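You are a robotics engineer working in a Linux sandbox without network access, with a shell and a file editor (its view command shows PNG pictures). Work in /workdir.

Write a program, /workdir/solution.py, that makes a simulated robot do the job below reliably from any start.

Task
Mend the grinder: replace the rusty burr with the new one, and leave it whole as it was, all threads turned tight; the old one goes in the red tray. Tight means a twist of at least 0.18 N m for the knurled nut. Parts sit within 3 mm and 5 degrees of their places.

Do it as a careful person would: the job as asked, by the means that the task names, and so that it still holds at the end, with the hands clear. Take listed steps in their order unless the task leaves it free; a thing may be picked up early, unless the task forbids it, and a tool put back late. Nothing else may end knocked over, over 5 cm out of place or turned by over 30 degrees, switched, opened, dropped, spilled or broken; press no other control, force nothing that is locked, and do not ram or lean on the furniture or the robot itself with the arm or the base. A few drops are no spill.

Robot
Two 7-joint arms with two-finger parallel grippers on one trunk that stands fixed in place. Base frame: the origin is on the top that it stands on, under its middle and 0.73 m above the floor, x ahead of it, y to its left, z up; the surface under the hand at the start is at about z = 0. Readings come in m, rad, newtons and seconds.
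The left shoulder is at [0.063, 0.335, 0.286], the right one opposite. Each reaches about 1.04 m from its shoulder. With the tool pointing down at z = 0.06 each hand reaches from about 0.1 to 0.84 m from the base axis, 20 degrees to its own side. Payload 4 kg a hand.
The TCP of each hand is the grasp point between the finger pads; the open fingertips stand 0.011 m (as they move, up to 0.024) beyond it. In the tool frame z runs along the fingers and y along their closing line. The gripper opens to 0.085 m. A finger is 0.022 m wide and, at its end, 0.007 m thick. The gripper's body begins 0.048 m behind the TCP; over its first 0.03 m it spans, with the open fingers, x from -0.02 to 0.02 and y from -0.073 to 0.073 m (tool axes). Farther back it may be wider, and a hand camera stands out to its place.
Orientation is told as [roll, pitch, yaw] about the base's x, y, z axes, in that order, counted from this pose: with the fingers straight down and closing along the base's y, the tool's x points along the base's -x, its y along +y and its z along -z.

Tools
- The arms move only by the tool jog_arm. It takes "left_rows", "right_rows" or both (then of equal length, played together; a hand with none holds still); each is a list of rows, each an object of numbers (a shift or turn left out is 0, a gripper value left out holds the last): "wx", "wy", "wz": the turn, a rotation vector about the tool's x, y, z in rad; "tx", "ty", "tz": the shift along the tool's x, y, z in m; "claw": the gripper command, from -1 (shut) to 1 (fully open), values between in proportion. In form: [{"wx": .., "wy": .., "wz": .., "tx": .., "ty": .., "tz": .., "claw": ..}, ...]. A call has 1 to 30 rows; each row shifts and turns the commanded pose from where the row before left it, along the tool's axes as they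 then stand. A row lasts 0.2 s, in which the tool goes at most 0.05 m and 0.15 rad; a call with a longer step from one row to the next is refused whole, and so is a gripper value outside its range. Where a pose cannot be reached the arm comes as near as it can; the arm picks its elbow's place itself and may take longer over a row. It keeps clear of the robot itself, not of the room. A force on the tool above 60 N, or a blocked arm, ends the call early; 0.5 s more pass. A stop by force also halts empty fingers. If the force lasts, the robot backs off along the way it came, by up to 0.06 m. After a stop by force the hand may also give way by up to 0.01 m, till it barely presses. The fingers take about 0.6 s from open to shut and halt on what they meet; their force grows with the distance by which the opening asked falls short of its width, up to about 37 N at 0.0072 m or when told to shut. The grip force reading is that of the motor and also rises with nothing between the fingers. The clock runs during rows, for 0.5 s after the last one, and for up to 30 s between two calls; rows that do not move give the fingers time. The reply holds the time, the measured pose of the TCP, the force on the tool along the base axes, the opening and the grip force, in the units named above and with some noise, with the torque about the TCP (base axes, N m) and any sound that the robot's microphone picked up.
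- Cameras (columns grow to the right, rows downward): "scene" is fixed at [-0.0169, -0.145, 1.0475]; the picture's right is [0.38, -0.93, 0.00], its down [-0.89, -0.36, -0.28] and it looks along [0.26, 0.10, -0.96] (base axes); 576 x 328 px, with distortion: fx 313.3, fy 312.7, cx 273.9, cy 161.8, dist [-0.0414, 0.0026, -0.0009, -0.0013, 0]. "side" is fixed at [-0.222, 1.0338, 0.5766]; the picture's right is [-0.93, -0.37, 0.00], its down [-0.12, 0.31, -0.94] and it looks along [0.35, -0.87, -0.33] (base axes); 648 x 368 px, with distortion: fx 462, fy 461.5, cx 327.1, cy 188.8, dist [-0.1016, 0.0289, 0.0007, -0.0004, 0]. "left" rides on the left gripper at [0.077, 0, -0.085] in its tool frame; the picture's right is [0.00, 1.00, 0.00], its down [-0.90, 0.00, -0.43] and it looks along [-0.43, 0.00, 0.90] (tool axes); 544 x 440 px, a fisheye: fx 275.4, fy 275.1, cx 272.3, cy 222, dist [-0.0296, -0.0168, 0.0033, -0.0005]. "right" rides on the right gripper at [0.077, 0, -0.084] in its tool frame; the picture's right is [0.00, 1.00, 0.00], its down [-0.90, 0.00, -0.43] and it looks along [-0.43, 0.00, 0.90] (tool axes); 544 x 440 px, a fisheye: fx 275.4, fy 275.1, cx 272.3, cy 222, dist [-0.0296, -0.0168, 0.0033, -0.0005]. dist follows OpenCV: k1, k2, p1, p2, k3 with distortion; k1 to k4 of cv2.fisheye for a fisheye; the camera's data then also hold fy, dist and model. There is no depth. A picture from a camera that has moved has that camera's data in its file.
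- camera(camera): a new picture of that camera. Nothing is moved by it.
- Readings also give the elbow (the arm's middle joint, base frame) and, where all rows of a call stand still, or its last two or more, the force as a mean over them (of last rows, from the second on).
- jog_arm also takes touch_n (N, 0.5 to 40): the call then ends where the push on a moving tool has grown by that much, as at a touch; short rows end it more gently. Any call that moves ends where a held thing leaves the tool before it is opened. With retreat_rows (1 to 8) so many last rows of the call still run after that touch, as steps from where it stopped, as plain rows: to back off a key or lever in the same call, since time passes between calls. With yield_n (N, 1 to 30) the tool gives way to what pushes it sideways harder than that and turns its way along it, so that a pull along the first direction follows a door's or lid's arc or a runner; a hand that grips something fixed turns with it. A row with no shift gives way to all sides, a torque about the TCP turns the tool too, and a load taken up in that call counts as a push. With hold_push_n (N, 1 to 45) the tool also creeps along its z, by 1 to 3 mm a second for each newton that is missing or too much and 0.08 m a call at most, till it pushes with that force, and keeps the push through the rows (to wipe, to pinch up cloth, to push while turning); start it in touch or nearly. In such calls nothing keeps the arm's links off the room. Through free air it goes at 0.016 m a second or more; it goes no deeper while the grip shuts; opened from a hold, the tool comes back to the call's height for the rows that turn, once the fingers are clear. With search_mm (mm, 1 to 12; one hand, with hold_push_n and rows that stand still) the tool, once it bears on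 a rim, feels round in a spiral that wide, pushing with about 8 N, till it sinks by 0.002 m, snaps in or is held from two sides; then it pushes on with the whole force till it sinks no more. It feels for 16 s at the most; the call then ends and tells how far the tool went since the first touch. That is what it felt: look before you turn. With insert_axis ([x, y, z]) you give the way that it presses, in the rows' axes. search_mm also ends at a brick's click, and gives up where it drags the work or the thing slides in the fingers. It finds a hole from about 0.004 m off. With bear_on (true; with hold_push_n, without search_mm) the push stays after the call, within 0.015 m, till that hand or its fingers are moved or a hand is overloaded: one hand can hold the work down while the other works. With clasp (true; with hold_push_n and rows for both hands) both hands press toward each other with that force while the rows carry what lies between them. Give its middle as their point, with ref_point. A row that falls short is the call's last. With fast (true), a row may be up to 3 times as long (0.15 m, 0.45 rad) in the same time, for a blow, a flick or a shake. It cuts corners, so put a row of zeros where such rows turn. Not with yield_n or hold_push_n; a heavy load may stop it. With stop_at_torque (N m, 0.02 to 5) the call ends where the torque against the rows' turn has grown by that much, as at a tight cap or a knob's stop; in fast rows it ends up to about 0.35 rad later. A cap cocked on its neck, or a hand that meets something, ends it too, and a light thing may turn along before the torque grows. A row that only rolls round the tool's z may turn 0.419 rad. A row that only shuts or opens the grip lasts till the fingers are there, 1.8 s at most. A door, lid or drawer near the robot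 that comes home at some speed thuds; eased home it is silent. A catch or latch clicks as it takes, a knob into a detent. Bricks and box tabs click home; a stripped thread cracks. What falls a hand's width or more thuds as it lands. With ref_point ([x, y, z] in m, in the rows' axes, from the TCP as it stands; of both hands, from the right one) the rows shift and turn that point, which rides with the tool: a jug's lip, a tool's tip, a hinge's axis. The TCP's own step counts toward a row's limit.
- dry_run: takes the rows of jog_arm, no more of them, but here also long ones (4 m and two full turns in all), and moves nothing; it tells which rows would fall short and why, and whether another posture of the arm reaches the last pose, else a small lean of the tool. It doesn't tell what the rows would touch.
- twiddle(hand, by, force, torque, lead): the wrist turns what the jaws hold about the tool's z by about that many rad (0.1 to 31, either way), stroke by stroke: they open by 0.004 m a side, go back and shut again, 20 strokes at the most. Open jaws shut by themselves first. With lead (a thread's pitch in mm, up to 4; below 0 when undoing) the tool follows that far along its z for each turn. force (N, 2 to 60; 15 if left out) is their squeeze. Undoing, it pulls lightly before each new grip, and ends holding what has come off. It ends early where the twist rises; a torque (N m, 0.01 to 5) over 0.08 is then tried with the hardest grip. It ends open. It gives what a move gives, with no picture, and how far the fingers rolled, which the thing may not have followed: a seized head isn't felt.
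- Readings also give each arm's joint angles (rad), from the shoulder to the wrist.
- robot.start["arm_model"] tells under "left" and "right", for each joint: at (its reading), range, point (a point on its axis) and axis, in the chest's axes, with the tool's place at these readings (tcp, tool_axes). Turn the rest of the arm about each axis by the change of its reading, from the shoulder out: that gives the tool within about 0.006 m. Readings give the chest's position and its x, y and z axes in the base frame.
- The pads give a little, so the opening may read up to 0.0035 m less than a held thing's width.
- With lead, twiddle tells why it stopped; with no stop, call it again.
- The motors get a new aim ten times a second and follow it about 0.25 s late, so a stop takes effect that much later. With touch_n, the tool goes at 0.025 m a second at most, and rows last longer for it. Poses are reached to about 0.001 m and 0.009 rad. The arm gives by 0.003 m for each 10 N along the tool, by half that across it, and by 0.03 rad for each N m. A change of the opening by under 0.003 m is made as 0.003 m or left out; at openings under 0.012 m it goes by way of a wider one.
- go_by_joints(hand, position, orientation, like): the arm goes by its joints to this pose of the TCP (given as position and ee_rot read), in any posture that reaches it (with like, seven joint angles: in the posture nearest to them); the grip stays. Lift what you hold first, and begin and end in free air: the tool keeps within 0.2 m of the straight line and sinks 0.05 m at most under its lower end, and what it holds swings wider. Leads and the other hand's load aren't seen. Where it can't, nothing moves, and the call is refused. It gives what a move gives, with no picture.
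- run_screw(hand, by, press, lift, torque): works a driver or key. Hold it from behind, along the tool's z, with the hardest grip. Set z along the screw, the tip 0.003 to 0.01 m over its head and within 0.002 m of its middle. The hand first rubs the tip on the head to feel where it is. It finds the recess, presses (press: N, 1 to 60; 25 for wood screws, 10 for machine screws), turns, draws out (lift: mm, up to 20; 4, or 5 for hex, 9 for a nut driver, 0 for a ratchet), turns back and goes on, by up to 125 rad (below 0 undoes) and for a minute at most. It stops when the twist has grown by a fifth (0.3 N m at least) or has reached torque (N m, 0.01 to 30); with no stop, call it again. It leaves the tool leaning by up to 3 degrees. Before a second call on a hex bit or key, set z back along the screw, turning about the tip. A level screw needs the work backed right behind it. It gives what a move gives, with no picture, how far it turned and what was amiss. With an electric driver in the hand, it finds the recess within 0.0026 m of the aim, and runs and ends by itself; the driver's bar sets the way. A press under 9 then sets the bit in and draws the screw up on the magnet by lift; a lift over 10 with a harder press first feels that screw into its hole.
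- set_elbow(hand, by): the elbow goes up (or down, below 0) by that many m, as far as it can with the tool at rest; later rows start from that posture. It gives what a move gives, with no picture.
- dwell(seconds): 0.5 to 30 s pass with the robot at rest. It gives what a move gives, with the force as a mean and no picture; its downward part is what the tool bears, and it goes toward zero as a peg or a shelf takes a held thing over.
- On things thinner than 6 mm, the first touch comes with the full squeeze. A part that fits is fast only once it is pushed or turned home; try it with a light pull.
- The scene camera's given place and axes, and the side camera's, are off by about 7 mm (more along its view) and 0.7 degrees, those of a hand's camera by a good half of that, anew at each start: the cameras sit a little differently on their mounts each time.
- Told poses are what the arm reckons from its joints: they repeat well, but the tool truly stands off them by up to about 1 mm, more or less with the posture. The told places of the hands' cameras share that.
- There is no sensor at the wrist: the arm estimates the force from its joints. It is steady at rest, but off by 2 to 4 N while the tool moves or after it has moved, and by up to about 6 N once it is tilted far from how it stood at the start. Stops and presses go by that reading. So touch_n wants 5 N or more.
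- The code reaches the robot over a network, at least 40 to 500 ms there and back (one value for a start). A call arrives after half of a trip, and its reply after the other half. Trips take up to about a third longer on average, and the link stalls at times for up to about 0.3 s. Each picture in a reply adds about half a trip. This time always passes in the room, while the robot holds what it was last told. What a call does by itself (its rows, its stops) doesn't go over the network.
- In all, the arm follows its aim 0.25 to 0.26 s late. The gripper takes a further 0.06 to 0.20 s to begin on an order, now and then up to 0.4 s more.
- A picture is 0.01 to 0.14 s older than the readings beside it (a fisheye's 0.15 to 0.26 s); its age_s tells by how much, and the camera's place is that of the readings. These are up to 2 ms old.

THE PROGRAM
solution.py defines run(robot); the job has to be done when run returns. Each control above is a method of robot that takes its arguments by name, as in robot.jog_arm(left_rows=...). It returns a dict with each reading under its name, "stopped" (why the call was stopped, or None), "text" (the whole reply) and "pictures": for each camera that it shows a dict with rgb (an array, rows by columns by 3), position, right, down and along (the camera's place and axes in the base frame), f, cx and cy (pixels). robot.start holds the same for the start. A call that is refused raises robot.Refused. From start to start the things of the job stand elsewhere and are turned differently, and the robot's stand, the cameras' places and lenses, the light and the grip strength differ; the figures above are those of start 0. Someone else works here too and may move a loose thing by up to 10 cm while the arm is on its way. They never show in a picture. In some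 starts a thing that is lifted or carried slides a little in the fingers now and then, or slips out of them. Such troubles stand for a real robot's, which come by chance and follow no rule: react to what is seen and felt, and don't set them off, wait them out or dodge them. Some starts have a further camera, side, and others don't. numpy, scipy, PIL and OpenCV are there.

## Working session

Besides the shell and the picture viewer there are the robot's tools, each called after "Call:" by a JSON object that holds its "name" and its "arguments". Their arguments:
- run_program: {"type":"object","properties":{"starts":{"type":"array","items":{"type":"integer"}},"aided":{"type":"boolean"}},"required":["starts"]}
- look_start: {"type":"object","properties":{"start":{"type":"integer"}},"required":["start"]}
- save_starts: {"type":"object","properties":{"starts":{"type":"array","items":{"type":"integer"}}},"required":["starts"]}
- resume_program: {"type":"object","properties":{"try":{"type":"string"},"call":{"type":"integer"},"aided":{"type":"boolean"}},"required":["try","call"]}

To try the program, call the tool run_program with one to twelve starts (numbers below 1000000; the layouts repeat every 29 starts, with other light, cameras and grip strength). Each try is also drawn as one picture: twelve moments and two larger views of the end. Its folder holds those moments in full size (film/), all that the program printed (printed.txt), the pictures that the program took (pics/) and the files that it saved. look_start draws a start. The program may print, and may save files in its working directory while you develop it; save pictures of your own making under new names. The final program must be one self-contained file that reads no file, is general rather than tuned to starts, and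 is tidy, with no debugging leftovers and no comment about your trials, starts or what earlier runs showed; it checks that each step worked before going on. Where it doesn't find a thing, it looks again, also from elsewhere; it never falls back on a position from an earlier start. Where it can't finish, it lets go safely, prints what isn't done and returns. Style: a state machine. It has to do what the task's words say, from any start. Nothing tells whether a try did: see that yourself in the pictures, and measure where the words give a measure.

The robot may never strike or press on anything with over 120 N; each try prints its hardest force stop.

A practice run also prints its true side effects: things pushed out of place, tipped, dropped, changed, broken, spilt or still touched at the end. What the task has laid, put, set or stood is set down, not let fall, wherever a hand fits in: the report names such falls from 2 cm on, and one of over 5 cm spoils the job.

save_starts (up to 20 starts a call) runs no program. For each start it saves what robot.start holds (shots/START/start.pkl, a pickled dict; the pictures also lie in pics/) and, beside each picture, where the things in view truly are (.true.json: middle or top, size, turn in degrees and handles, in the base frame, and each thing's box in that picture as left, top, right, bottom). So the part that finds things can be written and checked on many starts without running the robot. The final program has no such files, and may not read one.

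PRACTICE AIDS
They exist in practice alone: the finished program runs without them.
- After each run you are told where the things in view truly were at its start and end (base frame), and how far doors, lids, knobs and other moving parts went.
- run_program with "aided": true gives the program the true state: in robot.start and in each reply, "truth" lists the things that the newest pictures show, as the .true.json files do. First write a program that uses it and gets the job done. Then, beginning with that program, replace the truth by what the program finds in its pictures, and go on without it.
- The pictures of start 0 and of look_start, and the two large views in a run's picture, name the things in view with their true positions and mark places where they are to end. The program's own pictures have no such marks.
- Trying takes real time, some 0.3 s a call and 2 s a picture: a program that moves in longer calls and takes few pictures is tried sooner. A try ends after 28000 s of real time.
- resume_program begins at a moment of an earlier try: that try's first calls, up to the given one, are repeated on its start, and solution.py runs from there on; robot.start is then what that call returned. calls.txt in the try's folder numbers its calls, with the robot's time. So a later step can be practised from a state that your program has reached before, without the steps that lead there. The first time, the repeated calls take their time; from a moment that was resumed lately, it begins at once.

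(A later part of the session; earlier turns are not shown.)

```bash
cd /workdir && wc -l src/*.py && cat src/a_head.py src/c_arm.py
```

```text
   66 src/a_head.py
  159 src/b_view.py
  145 src/c_arm.py
   51 src/d_room.py
  595 src/e_job.py
 1016 total
"""Mend the spice grinder: swap its rusty cone burr for the new one.

The grinder is a stack on a fixed shaft: cone burr, ring burr, hopper, lid, crank and knurled nut.
The right arm does the work. Its hand is mostly tilted so that the hand camera looks straight down
on the grasp point, where every part shows as a set of concentric circles.
Lengths are in metres, angles in radians, places in the robot's base frame.
"""
from dataclasses import dataclass

import cv2
import numpy as np
from scipy.optimize import least_squares
from scipy.spatial.transform import Rotation

UP = np.array([0.0, 0.0, 1.0])


# ---------------------------------------------------------------- the things

@dataclass(frozen=True)
class Part:
    """A round part. Heights count from its foot, except seat and mouth, which count from the table."""
    name: str
    seat: float      # where its foot rests on the grinder
    mouth: float     # where its foot enters what guides it to the seat
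    height: float
    radius: float
    width: float     # between the pads
    hold: float      # where the fingers' lowest point goes
    circles: tuple   # (radius, height) of the edges that show from above


SHAFT_TOP = 0.177
OLD_BURR = Part("rusty burr", 0.070, SHAFT_TOP, 0.030, 0.016, 0.015, 0.022, ((0.0041, 0.030), (0.0160, 0.004)))
NEW_BURR = Part("new burr", 0.070, SHAFT_TOP, 0.030, 0.016, 0.015, 0.022, ((0.0079, 0.030), (0.0040, 0.030)))
RING = Part("ring burr", 0.070, 0.076, 0.024, 0.023, 0.045, 0.009, ((0.0220, 0.024), (0.0186, 0.024)))
HOPPER = Part("hopper", 0.087, 0.094, 0.050, 0.027, 0.053, 0.025, ((0.0262, 0.050), (0.0238, 0.050)))
LID = Part("lid", 0.131, SHAFT_TOP, 0.019, 0.027, 0.053, 0.007, ((0.0260, 0.0155), (0.0039, 0.019)))
CRANK = Part("crank", 0.150, SHAFT_TOP, 0.014, 0.011, 0.021, 0.003, ((0.0106, 0.014), (0.0040, 0.014)))
NUT = Part("nut", 0.171, SHAFT_TOP, 0.016, 0.013, 0.026, 0.004, ((0.0128, 0.016), (0.0040, 0.016)))

BASE_CIRCLES = ((0.055, 0.0095),)
NUT_HOME = 0.164           # the nut's foot when it is tight
PITCH = 0.00125
KNOB_OUT, KNOB_RADIUS, KNOB_HEIGHT = 0.075, 0.0115, 0.040
TRAY_SIDE, DISH_SIDE, TRAY_FLOOR = 0.11, 0.09, 0.004


def level(angle):
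    """The horizontal unit vector(s) of a heading."""
    angle = np.asarray(angle, float)
    return np.stack([np.cos(angle), np.sin(angle), np.zeros_like(angle)], -1)


def wrap(angle, period=2 * np.pi):
    return (angle + period / 2) % period - period / 2


def at_height(point, z):
    return np.array([point[0], point[1], z])


def apart(a, b):
    """The horizontal distance between points."""
    return np.linalg.norm((np.asarray(a) - np.asarray(b))[..., :2], axis=-1)


# ---------------------------------------------------------------- moving

class Trouble(Exception):
    """A step went wrong in a way that the job can come back from."""


class GiveUp(Exception):
    """The job cannot go on."""


TILT = np.radians(42)      # puts the hand camera straight over the grasp point
FULL_GAP = 0.085
STROKE = 5.3               # the wrist's roll in one stroke at the nut
SHOULDER = np.array([0.063, -0.335, 0.286])


def hand_axes(heading, tilt):
    """The tool's axes, as columns, for fingers that lean from straight down toward a heading."""
    ahead = level(heading)
    x = np.cos(tilt) * ahead + np.sin(tilt) * UP
    z = np.sin(tilt) * ahead - np.cos(tilt) * UP
    return np.stack([x, np.cross(z, x), z], -1)


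def grasp_offset(part, tilt):
    """Where the foot of a part lies in the tool frame when it is held as intended."""
    fingertips = np.sqrt(0.0571 ** 2 - (part.width / 2 - 0.005) ** 2) - 0.0325
    lowest = np.array([-0.011 if tilt else 0.0, 0.0, fingertips])
    return lowest - part.hold * hand_axes(0.0, tilt).T @ UP


def row(shift=(0, 0, 0), turn=(0, 0, 0), gap=None):
    values = dict(zip(("tx", "ty", "tz", "wx", "wy", "wz"), map(float, (*shift, *turn))))
    if gap is not None:
        values["claw"] = float(np.clip(2 * gap / FULL_GAP - 1, -1, 1))
    return values


class Arm:
    """One arm, with its latest readings."""

    def __init__(self, robot, side):
        self.robot, self.side, self.reply = robot, side, robot.start
        self.held_width = None

    def read(self, name):
        return np.array(self.reply[f"{self.side}_{name}"])

    @property
    def position(self):
        return self.read("position")

    @property
    def axes(self):
        return Rotation.from_euler("xyz", self.read("ee_rot")).as_matrix() @ np.diag([-1.0, 1.0, -1.0])

    @property
    def plumb(self):
        """The present axes, set straight down."""
        return hand_axes(np.arctan2(self.axes[1, 0], self.axes[0, 0]), 0.0)

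    @property
    def twist(self):
        """The upright hand's heading, counted from the way that the arm reaches out, without wrapping."""
        out, rough = self.position - SHOULDER, 1.3 * self.read("joint angles")[6]
        return rough + wrap(np.arctan2(self.axes[1, 0], self.axes[0, 0]) - np.arctan2(out[1], out[0]) - rough)

    @property
    def gap(self):
        return float(self.read("finger_gap"))

    def play(self, rows, **options):
        """Run rows. Tells whether a touch or twist that was asked for ended them."""
        for first in range(0, len(rows), 30):
            self.reply = self.robot.jog_arm(**{f"{self.side}_rows": rows[first:first + 30]}, **options)
            stopped = self.reply["stopped"]
            if stopped and self.held_width:
                self.reply = self.robot.dwell(seconds=0.5)
            if self.held_width and self.gap < self.held_width - 0.006:
                raise Trouble("the part left the fingers")
            if stopped and not options:
                raise Trouble(stopped)
            if stopped:
                return True
        return False

    def move(self, position, axes, step=0.04, gap=None, gain=1.0):
        """Go straight to a pose."""
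        facing = self.axes
        shift = gain * (position - self.position)
        turn = gain * Rotation.from_matrix(facing.T @ axes).as_rotvec()
        count = int(max(np.linalg.norm(shift) / step, np.linalg.norm(turn) / 0.14)) + 1
        rows = []
        for _ in range(count):
            rows.append(row(facing.T @ shift / count, turn / count, gap))
            facing = facing @ Rotation.from_rotvec(turn / count).as_matrix()
        self.play(rows + [row()])

    def reach(self, position, axes, tolerance=0.0015, **options):
        """Go to a pose and correct till the tool is there."""
        self.move(position, axes, **options)
        for _ in range(4):
            error = position - self.position
            lean = Rotation.from_matrix(self.axes.T @ axes).magnitude()
            if np.linalg.norm(error * (1, 1, 0.5)) < tolerance and lean < 10 * tolerance + 0.003:
                return
            self.move(position, axes, gain=0.7)
        if np.linalg.norm(position - self.position) > 0.004:
            raise Trouble("the arm does not get to its pose")

    def lift(self, by, step=0.03, **options):
        """Go straight up, or down for a negative way. Tells whether a touch ended it."""
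        count = int(abs(by) / step) + 1
        return self.play([row(self.axes.T @ UP * by / count)] * count, **options)

    def roll(self, angle, advance=0.0, **options):
        """Turn about the fingers' axis, clockwise as seen from the wrist, advancing along it."""
        count = int(abs(angle) / 0.41) + 1
        rows = [row(turn=(0, 0, angle / count))] * count
        if advance:
            rows.insert(count // 2, row(shift=(0, 0, advance)))
        return self.play(rows, **options)

    def roll_to(self, twist):
        self.roll(self.twist - twist)

    def go_home(self):
        """Go to a pose high over the table, with the elbow up and all joints far from their ends."""
        self.reply = self.robot.go_by_joints(hand=self.side, position=[0.32, -0.04, 0.34], orientation=[0.0, 0.0, -1.2],
                                             like=[0.85, 0.2, 0.0, 1.6, 0.0, 1.3, 1.0])

    def open(self, gap):
        self.held_width = None
        self.play([row(gap=gap)])

    def shut(self, width):
        """Grip; fails unless something of this width is between the pads."""
        self.play([row(gap=0.0)])
        if abs(self.gap - width) > 0.0035:
            self.play([row()] * 3)
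        if abs(self.gap - width) > 0.0035:
            raise Trouble(f"the fingers shut to {self.gap * 1000:.0f} mm, not {width * 1000:.0f} mm")
        self.held_width = width
```

```bash
cd /workdir && cat src/e_job.py
```

```text
# ---------------------------------------------------------------- the job

STACK = (NEW_BURR, RING, HOPPER, LID, CRANK, NUT)
CLEAR = SHAFT_TOP + 0.022   # what is carried passes over the grinder with its foot at this height
LOOKOUTS = ((0.28, -0.10, 115), (0.32, -0.30, 150), (0.24, 0.12, 85), (0.38, -0.05, 170), (0.20, -0.14, 100))
PECKS = [np.zeros(3)] * 2 + [radius * level(turn) for radius, count in ((0.0009, 6), (0.0018, 9))
                             for turn in np.arange(count) * 2 * np.pi / count]
MAX_TROUBLES = 14


@dataclass
class Place:
    foot: np.ndarray
    heading: float   # of the crank's arm; for round parts, of the hand that put them there


class Job:
    """The state machine. Each state is a method that returns the next one."""

    def __init__(self, robot):
        self.robot = robot
        self.arm = Arm(robot, "right")
        self.mount = np.zeros(6)      # correction of the hand camera: shift and turn in its own axes
        self.tool_in_camera = []      # the TCP and the tool's axes as the camera's data have them
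        self.axis = None              # foot of the grinder's shaft, as the tilted hand finds it
        self.roll_axis = None         # the same, as the upright hand finds it
        self.heading = None           # of the tilted hand at the grinder
        self.tray = self.dish = None
        self.crank_home = self.crank_heading = None
        self.crank_set = False
        self.nut_state = "tight"      # tight, loose or started
        self.stack = [OLD_BURR, *STACK[1:]]
        self.lying = {}
        self.held = self.offset = self.tilt = None
        self.discarded = False

    def run(self):
        state, troubles = self.survey, 0
        while state:
            try:
                state = state()
            except (Trouble, self.robot.Refused) as trouble:
                print(f"{state.__name__}: {trouble}")
                troubles += 1
                if troubles > MAX_TROUBLES:
                    raise GiveUp("too many setbacks") from trouble
                state = self.recover

    # ---- states

    def survey(self):
        """Move the left arm aside and find the grinder, the tray and the dish."""
        left = Arm(self.robot, "left")
        left.move(np.array([0.31, 0.46, 0.43]), left.axes)
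        self.arm.go_home()
        views = [View(self.robot.start["pictures"][side], self.mount) for side in ("right", "left")]
        for view in self.looking_round(views):
            for middle, _, _ in view.patches(is_green, 0.01)[:2]:
                seen = view.find(BASE_CIRCLES, at_height(middle, 0), 0.06)
                if self.axis is None and seen.support > 0.55:
                    self.axis = seen.foot
            self.tray = self.square(view, is_red, TRAY_SIDE, self.tray)
            self.dish = self.square(view, is_blue, DISH_SIDE, self.dish)
            if not any(place is None for place in (self.axis, self.tray, self.dish)):
                self.lying[NEW_BURR] = Place(at_height(self.dish, TRAY_FLOOR), np.radians(80))
                return self.calibrate
        raise GiveUp("the grinder, the red tray or the dish was not found")

    def calibrate(self):
        """Look at the whole grinder from several poses; solve for its axis and the camera's mount."""
        self.heading = self.best_heading(RING, self.axis + UP * RING.seat, TILT, np.radians(110))
        tilted = hand_axes(self.heading, TILT)
        for _ in range(4):
            self.travel(at_height(self.axis, 0.24), tilted, gap=0.06)
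            seen = self.look().find(BASE_CIRCLES, self.axis, 0.12)
            shifted, self.axis = apart(seen.foot, self.axis), seen.foot
            if seen.support > 0.5 and shifted < 0.008:
                break
        else:
            raise Trouble("the grinder is not where it was seen")
        poses = [(0.24, 0, TILT), (0.21, 0, TILT), (0.26, 0, 0), (0.22, 0.5, 0), (0.22, -1.1, 0), (0.22, -2.7, 0)]
        views = []
        for z, turn, tilt in poses:
            self.arm.move(at_height(self.axis, z), hand_axes(self.heading + turn, tilt))
            views.append(self.look())
        self.mount, self.axis, self.roll_axis = solve_mount(views, [pose[2] > 0 for pose in poses], self.axis)
        self.crank_home, clearness = views[0].crank_heading(self.axis + UP * CRANK.seat)
        if clearness < 25:
            raise Trouble("the crank does not show")
        self.crank_heading = self.crank_home
        return self.choose

    def choose(self):
        """Pick the next step from what is on the grinder, on the table and in the hand."""
        if self.held is OLD_BURR:
            return self.discard
        if self.held:
            return self.fit if self.held is self.wanted() and self.tilt else self.put_aside
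        if OLD_BURR in self.stack:
            return self.take_off if self.nut_state == "loose" else self.unscrew
        if self.stack and self.stack[-1] is CRANK and not self.crank_set:
            return self.turn_crank
        if self.wanted():
            return self.pick_up
        return {"loose": self.screw_on, "started": self.tighten, "tight": self.inspect}[self.nut_state]

    def unscrew(self):
        """Turn the nut off its thread, stroke by stroke, and lift it."""
        self.round_nut(NUT_HOME)
        height, rise = self.nut_height(), PITCH * STROKE / (2 * np.pi)
        for _ in range(14):
            self.arm.shut(NUT.width)
            self.arm.roll(-STROKE, -rise)
            height += rise
            if height > 0.005 and self.comes_up():
                self.nut_state = "loose"
                self.stack.pop()
                self.take(NUT, 0.0)
                self.arm.lift(0.03, step=0.01)
                return self.choose
            self.arm.open(NUT.width + 0.01)
            self.arm.roll_to(-STROKE / 2)
        raise GiveUp("the nut does not come off")

    def take_off(self):
        """Lift the top part off the grinder. The crank and the nut are taken from straight above."""
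        part = self.stack[-1]
        if part in (CRANK, NUT):
            tilt, axes = 0.0, hand_axes(handy(self.crank_heading), 0.0)
            grasp = self.upright(part, part.seat)
        else:
            self.look_at_grinder(opening(part))
            tilt, axes = TILT, hand_axes(self.heading, TILT)
            grasp = self.axis + UP * part.seat - axes @ grasp_offset(part, tilt)
        self.travel(grasp + UP * 0.04, axes, gap=opening(part))
        self.arm.reach(grasp, axes, 0.0005, step=0.02)
        self.arm.shut(part.width)
        self.stack.pop()
        self.take(part, tilt)
        self.arm.lift(0.02, step=0.005)
        self.arm.lift(CLEAR - part.seat - 0.02, step=0.02)
        return self.choose

    def put_aside(self):
        """Stand the held part on a free spot from which the tilted hand can take it again."""
        part, place = self.held, self.free_place(self.held, self.tilt)
        self.set_down(place.foot, place.heading)
        self.lying[part] = Place(at_height(self.held_foot(), 0.0), place.heading)
        self.let_go()
        return self.choose

    def discard(self):
        """Set the rusty burr down in the red tray."""
        heading = self.best_heading(OLD_BURR, self.tray, self.tilt, np.radians(150))
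        self.carry(at_height(self.tray - 0.08 * level(heading), CLEAR), heading)
        self.tray = self.find_tray()
        heading = self.best_heading(OLD_BURR, self.tray, self.tilt, heading)
        self.set_down(at_height(self.tray, TRAY_FLOOR), heading)
        if not self.look().surrounded(self.held_foot(), is_red):
            self.arm.lift(0.09)
            return self.discard
        self.let_go()
        self.discarded = True
        return self.choose

    def pick_up(self):
        """Take the part that is wanted next from the table."""
        part = self.wanted()
        place, heading, tilt = self.hover_over(part)
        axes = hand_axes(heading, tilt)
        grasp = place.foot - axes @ grasp_offset(part, tilt)
        self.travel(grasp + UP * (part.height - part.hold + 0.006), axes, step=0.02)
        if self.arm.lift(grasp[2] - self.arm.position[2], step=0.005, touch_n=12):
            raise Trouble(f"the fingers met something on the way to the {part.name}")
        self.arm.shut(part.width)
        del self.lying[part]
        self.take(part, tilt)
        self.gauge()
        self.arm.lift(0.03, step=0.015)
        return self.choose

    def fit(self):
        """Thread the held part onto the shaft and lower it to its seat."""
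        part, axes = self.held, hand_axes(self.heading, TILT)
        self.carry(self.axis + UP * CLEAR, self.heading)
        self.gauge()
        for peck in PECKS:
            self.arm.reach(self.axis + peck + UP * (part.mouth + 0.004) - axes @ self.offset, axes, 0.0004, step=0.02)
            self.gauge()
            depth = min(0.012, part.mouth - part.seat + 0.004)
            self.arm.lift(-0.004 - depth, step=0.001, touch_n=5)
            if self.held_foot()[2] < part.mouth - 0.003:
                break
            self.arm.lift(0.004)
        else:
            raise Trouble(f"the {part.name} does not go in")
        if part.mouth - part.seat > 0.01:
            self.slide_down(part.seat)
        if abs(self.held_foot()[2] - part.seat) > 0.003:
            raise Trouble(f"the {part.name} stops short of its seat")
        self.stack.append(part)
        self.let_go()
        self.check_seated(part)
        return self.choose

    def turn_crank(self):
        """Turn the crank on its shaft till it points as it did at first."""
        for _ in range(4):
            view = self.look_at_grinder()
            self.crank_heading, _ = view.crank_heading(self.axis + UP * CRANK.seat)
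            error = wrap(self.crank_home - self.crank_heading)
            if abs(error) < np.radians(1.5):
                self.crank_set = True
                return self.choose
            axes = hand_axes(handy(self.crank_heading + error / 2) - error / 2, 0.0)
            self.travel(self.upright(CRANK, CRANK.seat + 0.04), axes, gap=opening(CRANK))
            self.arm.reach(self.upright(CRANK, CRANK.seat), axes, 0.0005, step=0.02)
            self.arm.shut(CRANK.width)
            self.arm.roll(-error)
            self.arm.open(opening(CRANK))
        raise Trouble("the crank does not stay as it is turned")

    def screw_on(self):
        """Run the nut down by long strokes till less than a turn is left."""
        self.round_nut(NUT.seat)
        left = self.nut_height()
        for _ in range(12):
            angle = min(STROKE, 2 * np.pi * (left / PITCH - 0.5))
            if angle < 1.0:
                self.nut_state = "started"
                return self.choose
            self.arm.roll_to(angle - STROKE / 2)
            self.arm.reach(self.upright(NUT, NUT_HOME + left), self.arm.plumb)
            self.arm.shut(NUT.width)
            self.arm.lift(-0.001)
            self.arm.roll(angle, PITCH * angle / (2 * np.pi), stop_at_torque=0.45)
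            self.arm.open(NUT.width + 0.01)
            left = (left - PITCH * angle / (2 * np.pi) + self.nut_height()) / 2
        raise GiveUp("the nut does not run down its thread")

    def tighten(self):
        """Turn the nut till its twist is well over what counts as tight."""
        self.arm.roll_to(0.5)
        self.arm.reach(self.upright(NUT, NUT_HOME), self.arm.plumb, 0.0005, step=0.015)
        for _ in range(4):
            self.arm.reply = self.robot.twiddle(hand="right", by=2 * np.pi, force=25, torque=0.3, lead=PITCH * 1000)
            if self.arm.reply["stopped"]:
                self.nut_state = "tight"
                return self.choose
        raise GiveUp("the nut does not get tight")

    def inspect(self):
        """Check the grinder once more and take the hand away."""
        self.round_nut(NUT_HOME)
        print(f"nut {1000 * self.nut_height():+.1f} mm from its first height")
        view = self.look_at_grinder()
        heading, _ = view.crank_heading(self.axis + UP * CRANK.seat)
        print(f"crank {np.degrees(wrap(heading - self.crank_home)):+.1f} degrees from its first heading")
        self.withdraw()
        print("done")

    def recover(self):
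        """Get clear after a setback, and find out where a lost part is."""
        part, arm = self.held, self.arm
        if part and arm.gap > part.width - 0.006:
            arm.lift(CLEAR - self.held_foot()[2], step=0.01)
            return self.put_aside
        self.held = None
        arm.open(max(arm.gap, opening(part or NUT)))
        if part:
            self.lying[part] = Place(at_height(arm.position, 0.0), self.heading)
        self.rise()
        arm.lift(0.30 - arm.position[2])
        arm.go_home()
        if self.crank_home is None:
            return self.survey
        if part:
            self.look_at_grinder()
            self.hover_over(part)
        return self.choose

    # ---- steps of the states

    def wanted(self):
        """The part to be picked up next, or None."""
        if OLD_BURR in self.stack:
            return None
        if not self.discarded:
            return OLD_BURR
        return STACK[len(self.stack)] if len(self.stack) < len(STACK) else None

    def take(self, part, tilt):
        self.held, self.tilt, self.offset = part, tilt, grasp_offset(part, tilt)

    def held_foot(self):
        return self.arm.position + self.arm.axes @ self.offset

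    def upright(self, part, z):
        """The place of the upright hand that holds a part on the shaft, its foot at this height."""
        return self.roll_axis + UP * (z + grasp_offset(part, 0.0)[2])

    def travel_height(self):
        return CLEAR + (self.arm.position[2] - self.held_foot()[2] if self.held else 0.028)

    def rise(self):
        if self.arm.position[2] < self.travel_height() - 0.004:
            self.arm.lift(self.travel_height() - self.arm.position[2], step=0.04)

    def travel(self, position, axes, gap=None, **options):
        """Go to a pose; unless it is straight above or below, by way of the height that clears the grinder."""
        turn = Rotation.from_matrix(self.arm.axes.T @ axes).magnitude()
        if apart(position, self.arm.position) > 0.02 or turn > 0.1:
            self.rise()
            if abs(self.arm.twist) > 1.7 and self.arm.axes[2, 2] < -0.99:
                self.arm.roll_to(0.5)
            height = max(self.travel_height(), position[2])
            self.arm.move(at_height(position, height), axes, gap=gap)
            if height - position[2] < 0.002:
                return
        self.arm.reach(position, axes, gap=gap, **options)

    def carry(self, foot, heading):
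        axes = hand_axes(heading, self.tilt)
        self.travel(foot - axes @ self.offset, axes)

    def set_down(self, foot, heading):
        """Lower the held part till it stands."""
        self.carry(foot + UP * 0.02, heading)
        self.gauge()
        self.slide_down(foot[2])
        if abs(self.held_foot()[2] - foot[2]) > 0.006:
            raise Trouble(f"the {self.held.name} meets something on its way down")

    def slide_down(self, z):
        """Lower the held part till it touches, slowly near the height where it should."""
        for _ in range(4):
            way = self.held_foot()[2] - z
            if way > 0.007 and self.arm.lift(0.005 - way, step=0.004, touch_n=7):
                continue
            if not self.arm.lift(z - 0.006 - self.held_foot()[2], step=0.0012, touch_n=5):
                return
            if self.held_foot()[2] < z + 0.0025:
                return

    def let_go(self):
        self.arm.open(opening(self.held))
        self.held = None
        self.arm.lift(0.02, step=0.01)

    def comes_up(self):
        """Pull lightly at what is held; tells whether it follows."""
        before = self.arm.position[2]
        self.arm.lift(0.0025)
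        risen = self.arm.position[2] - before
        if risen > 0.0016 and not self.arm.lift(0.005, step=0.001, touch_n=6):
            return True
        self.arm.lift(-0.0025)
        return False

    def round_nut(self, z):
        """Set the open, upright fingers round the nut, with the wrist rolled to its clockwise end."""
        if self.arm.axes[2, 2] > -0.99 or apart(self.axis, self.arm.position) > 0.005:
            self.travel(self.upright(NUT, CLEAR), hand_axes(handy(self.heading), 0.0))
        self.arm.open(NUT.width + 0.01)
        self.arm.roll_to(-STROKE / 2)
        self.arm.reach(self.upright(NUT, z), self.arm.plumb, 0.0005, step=0.015)

    def nut_height(self):
        """How far the nut stands above its tight place, from a slanting view of it on the shaft."""
        view = self.look()
        fits = [view.fit(NUT.circles, self.roll_axis + UP * z, free=UP[None])
                for z in np.arange(NUT_HOME - 0.001, NUT.seat + 0.002, 0.001)]
        return max(fits, key=lambda seen: seen.support).foot[2] - NUT_HOME

    def check_seated(self, part):
        view = self.look_at_grinder(opening(part))
        seen = view.find(part.circles, self.axis + UP * part.seat, 0.004)
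        print(f"{part.name} is on, {1000 * apart(seen.foot, self.axis):.1f} mm off the axis")

    # ---- looking

    def look(self):
        picture = self.robot.camera(camera="right")["pictures"]["right"]
        view = View(picture, self.mount)
        camera = np.stack([picture[key] for key in ("right", "down", "along")])
        self.tool_in_camera.append(camera @ np.column_stack([self.arm.axes, self.arm.position - picture["position"]]))
        return view

    def gauge(self):
        """Measure where the held part sits in the hand."""
        view, part = self.look(), self.held
        picture = view.picture
        tool = np.stack([picture[key] for key in ("right", "down", "along")], 1) @ np.median(self.tool_in_camera, 0)
        axes, position = tool[:, :3], tool[:, 3] + picture["position"]
        seen = view.find(part.circles, position + axes @ self.offset, 0.005)
        if seen.support > 0.55 and self.tilt:
            self.offset = axes.T @ (seen.foot - position)

    def look_at_grinder(self, gap=0.06):
        """Look straight down the shaft with the empty hand, and follow the grinder if it has been moved."""
        for _ in range(3):
            self.travel(at_height(self.axis, 0.215), hand_axes(self.heading, TILT), gap=max(gap, 0.06))
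            view = self.look()
            seen = view.find(BASE_CIRCLES, self.axis, 0.12)
            shift = seen.foot - self.axis
            if seen.support > 0.5 and np.linalg.norm(shift) < 0.002:
                self.axis = self.axis + 0.3 * shift
                return view
            if seen.support > 0.5:
                self.axis, self.roll_axis = self.axis + shift, self.roll_axis + shift
        raise Trouble("the grinder is not where it was seen")

    def looking_round(self, views=(), near=None):
        """Yield the given views, then new ones from the lookouts, nearest first."""
        yield from views
        near = self.arm.position if near is None else near
        for x, y, degrees in sorted(LOOKOUTS, key=lambda lookout: apart(lookout[:2], near[:2])):
            self.travel(np.array([x, y, 0.30]), hand_axes(np.radians(degrees), TILT), gap=None if self.held else 0.08)
            yield self.look()

    @staticmethod
    def square(view, colour, side, known=None):
        """The middle of a whole tray of this colour and side in a view, else what was known."""
        for middle, short, long in view.patches(colour, 0.015):
            if short > 0.8 * side and long < 1.25 * side:
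                return at_height(middle, 0.0)
        return known

    def find_tray(self):
        for view in self.looking_round([self.look()], self.tray):
            tray = self.square(view, is_red, TRAY_SIDE)
            if tray is not None:
                return tray
        raise GiveUp("the red tray was not found")

    def hover_over(self, part):
        """Find a part on the table and hover over it: its place, and the heading and tilt to take it with."""
        place = self.lying[part]
        grasp = self.close_look(part, place)
        refuted = []
        for view in () if grasp else self.looking_round(near=place.foot):
            for foot in self.candidates(view, part, refuted):
                grasp = self.close_look(part, Place(foot, place.heading))
                if grasp:
                    return grasp
                refuted.append(foot)
        if not grasp:
            raise GiveUp(f"the {part.name} was not found")
        return grasp

    def candidates(self, view, part, refuted):
        """The likeliest places of a lost part in a view of the table."""
        scores, feet = view.circle_scores(part.circles, at_height(TABLE.mean(0), 0.0), 0.42)
        scores[~((feet[..., :2] > TABLE[0]) & (feet[..., :2] < TABLE[1])).all(2)] = 0
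        known = [place.foot for other, place in self.lying.items() if other is not part]
        for foot in [*known, *refuted]:
            scores[apart(feet, foot) < 0.015] = 0
        for _ in range(2):
            foot = feet.reshape(-1, 3)[scores.argmax()]
            if scores.max() > 0.5:
                yield foot
            scores[apart(feet, foot) < 0.015] = 0

    def close_look(self, part, place):
        """Hover over a place; if the part stands there, note it and tell how to take it."""
        for _ in range(4):
            foot = at_height(place.foot, self.floor_at(place.foot))
            heading, tilt = self.best_grasp(part, Place(foot, place.heading))
            view_heading = heading if tilt else self.best_heading(part, foot + UP * 0.065, TILT, heading)
            axes = hand_axes(view_heading, TILT)
            self.travel(foot + UP * (0.065 - part.hold) - axes @ grasp_offset(part, TILT), axes, gap=opening(part))
            view = self.look()
            seen = view.find(part.circles, foot, 0.11)
            if seen.support < 0.7 or abs(seen.size - 1.02) > 0.12:
                return None
            planned = place
            place = Place(seen.foot, view.crank_heading(seen.foot)[0] if part is CRANK else heading)
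            if apart(seen.foot, foot) < 0.008 and (part is not CRANK or abs(wrap(place.heading - planned.heading)) < 0.07):
                self.lying[part] = place
                return place, heading, tilt
        return None

    # ---- planning

    def floor_at(self, point):
        return TRAY_FLOOR if apart(point, self.dish) < 0.04 or apart(point, self.tray) < 0.05 else 0.0

    def front(self):
        """The x up to which the table surely reaches."""
        return max(TABLE[1, 0], self.axis[0] + 0.11)

    def posts(self, around=None, part=None):
        """What stands in the way, as upright posts; without the part meant and what it stands on or in."""
        posts = list(ROBOT_POSTS)
        groups = [(self.axis, 0.03, [(0.057, 0.012), (0.048, 0.06), (0.03, 0.14), (0.014, 0.19)]),
                  (self.tray, 0.06, [(0.075, 0.022)]), (self.dish, 0.05, [(0.06, 0.012)])]
        for middle, within, shapes in groups:
            if around is None or apart(around, middle) > within:
                posts += [(*middle[:2], radius, top) for radius, top in shapes]
        if CRANK in self.stack and self.crank_heading is not None and (around is None or apart(around, self.axis) > 0.03):
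            posts.append((*(self.axis + KNOB_OUT * level(self.crank_heading))[:2], 0.015, 0.19))
        for other, place in self.lying.items():
            if other is not part:
                posts.append((*place.foot[:2], other.radius, place.foot[2] + other.height))
            if other is CRANK and other is not part:
                posts += [(*(place.foot + out * level(place.heading))[:2], KNOB_RADIUS, KNOB_HEIGHT * out / KNOB_OUT)
                          for out in (0.025, 0.05, KNOB_OUT)]
        return posts

    def best_heading(self, part, foot, tilt, wish):
        room = hand_room(part, foot, HEADINGS, tilt, self.posts(foot, part), self.front())
        return HEADINGS[np.argmin(crowding(room) + 0.05 * abs(HEADINGS - wish))]

    def best_grasp(self, part, place):
        """Heading and tilt for taking a part from the table: tilted wherever there is room."""
        posts = self.posts(place.foot, part)
        for tilt in (TILT, 0.0):
            headings = HEADINGS
            if part is CRANK:
                headings = np.array([wrap(place.heading - 2) + 2 if tilt else handy(place.heading)])
            room = hand_room(part, place.foot, headings, tilt, posts, self.front())
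            best = np.argmin(crowding(room) + 0.05 * abs(headings - place.heading))
            if not tilt or (room[best] > 0.004 and HEADINGS[0] - 0.1 < headings[best] < HEADINGS[-1] + 0.1):
                return headings[best], tilt

    def free_place(self, part, tilt):
        """A spot near the grinder with room for the part and for the hand."""
        grid = np.meshgrid(np.arange(0.15, self.front() - 0.075, 0.015), np.arange(-0.32, 0.32, 0.015), [0.0])
        feet, posts = np.stack(grid, -1).reshape(-1, 3), self.posts()
        spare = np.broadcast_to((room_at(feet, posts) - part.radius)[:, None], (len(feet), len(HEADINGS)))
        if part is CRANK:
            knobs = feet[:, None] + KNOB_OUT * level(HEADINGS)
            spare = np.minimum(spare, room_at(knobs, posts) - KNOB_RADIUS)
        room = np.min([hand_room(part, feet, HEADINGS, lean, posts, self.front()) for lean in {tilt, TILT}], 0)
        cost = (apart(feet, self.axis)[:, None] + 0.08 * abs(HEADINGS - self.heading)
                + crowding(room) + crowding(spare - 0.02))
        spot, heading = np.unravel_index(cost.argmin(), cost.shape)
        return Place(feet[spot], HEADINGS[heading])

    def withdraw(self):
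        """Let go of what is held, on the table, and take the hand well clear."""
        if self.held:
            self.put_aside()
        self.arm.open(max(self.arm.gap, 0.05))
        self.arm.lift(0.32 - self.arm.position[2])


def handy(heading):
    """Of a heading and its opposite, the one that leaves the last joint nearer its middle."""
    return wrap(heading - 1.3, np.pi) + 1.3


def solve_mount(views, tilted, axis):
    """Fit the camera's mount and the grinder's axis (for the tilted and the upright hand) to views of it."""
    groups = (BASE_CIRCLES, [(radius, NUT_HOME + height) for radius, height in NUT.circles])
    circles = np.array([*groups[0], *groups[1]])
    spread = np.r_[[0.004] * 3, [0.007] * 3, 0.02, 0.02, 0.0007, 0.0007, [0.0005] * len(circles), 0.002]

    def shapes(state, lean):
        foot = axis + [*(state[6:8] + (0 if lean else state[8:10])), 0]
        heights = circles[:, 1] + np.eye(len(circles))[0] * state[-1]
        return list(zip(foot + heights[:, None] * UP, circles[:, 0] + state[10:-1]))

    def misfits(state):
        for view in views:
            view.remount(state[:6])
        return [view.misfit(*shape, edges) for view, lean, edge_sets in zip(views, tilted, found)
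                for shape, edges in zip(shapes(state, lean), edge_sets)]

    found = []
    for view in views:
        found.append([])
        for group in groups:
            seen = view.find(group, axis, 0.014)
            found[-1] += [view.edges(seen.foot + UP * height, radius, 3.0) for radius, height in group]
    state = np.zeros(len(spread))
    for reach in (3.0, 2.0, 1.5, 1.5):
        state = least_squares(lambda x: np.concatenate([*misfits(x), 1.5 * x / spread]), state,
                              loss="cauchy", f_scale=reach / 3, x_scale=spread).x
        support = np.mean([(abs(misfit) < 0.8).sum() / 72 for misfit in misfits(state)])
        found = [[view.edges(*shape, reach) for shape in shapes(state, lean)] for view, lean in zip(views, tilted)]
    print(f"camera mount {np.round(state[:3] * 1000, 1)} mm, {np.round(np.degrees(state[3:6]), 2)} degrees, support {support:.2f}")
    if support < 0.45:
        raise Trouble("the views of the grinder do not agree")
    return state[:6], axis + [*state[6:8], 0], axis + [*(state[6:8] + state[8:10]), 0]


def run(robot):
    job = Job(robot)
    try:
        job.run()
    except GiveUp as reason:
        print(f"not finished: {reason}")
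        job.withdraw()
```

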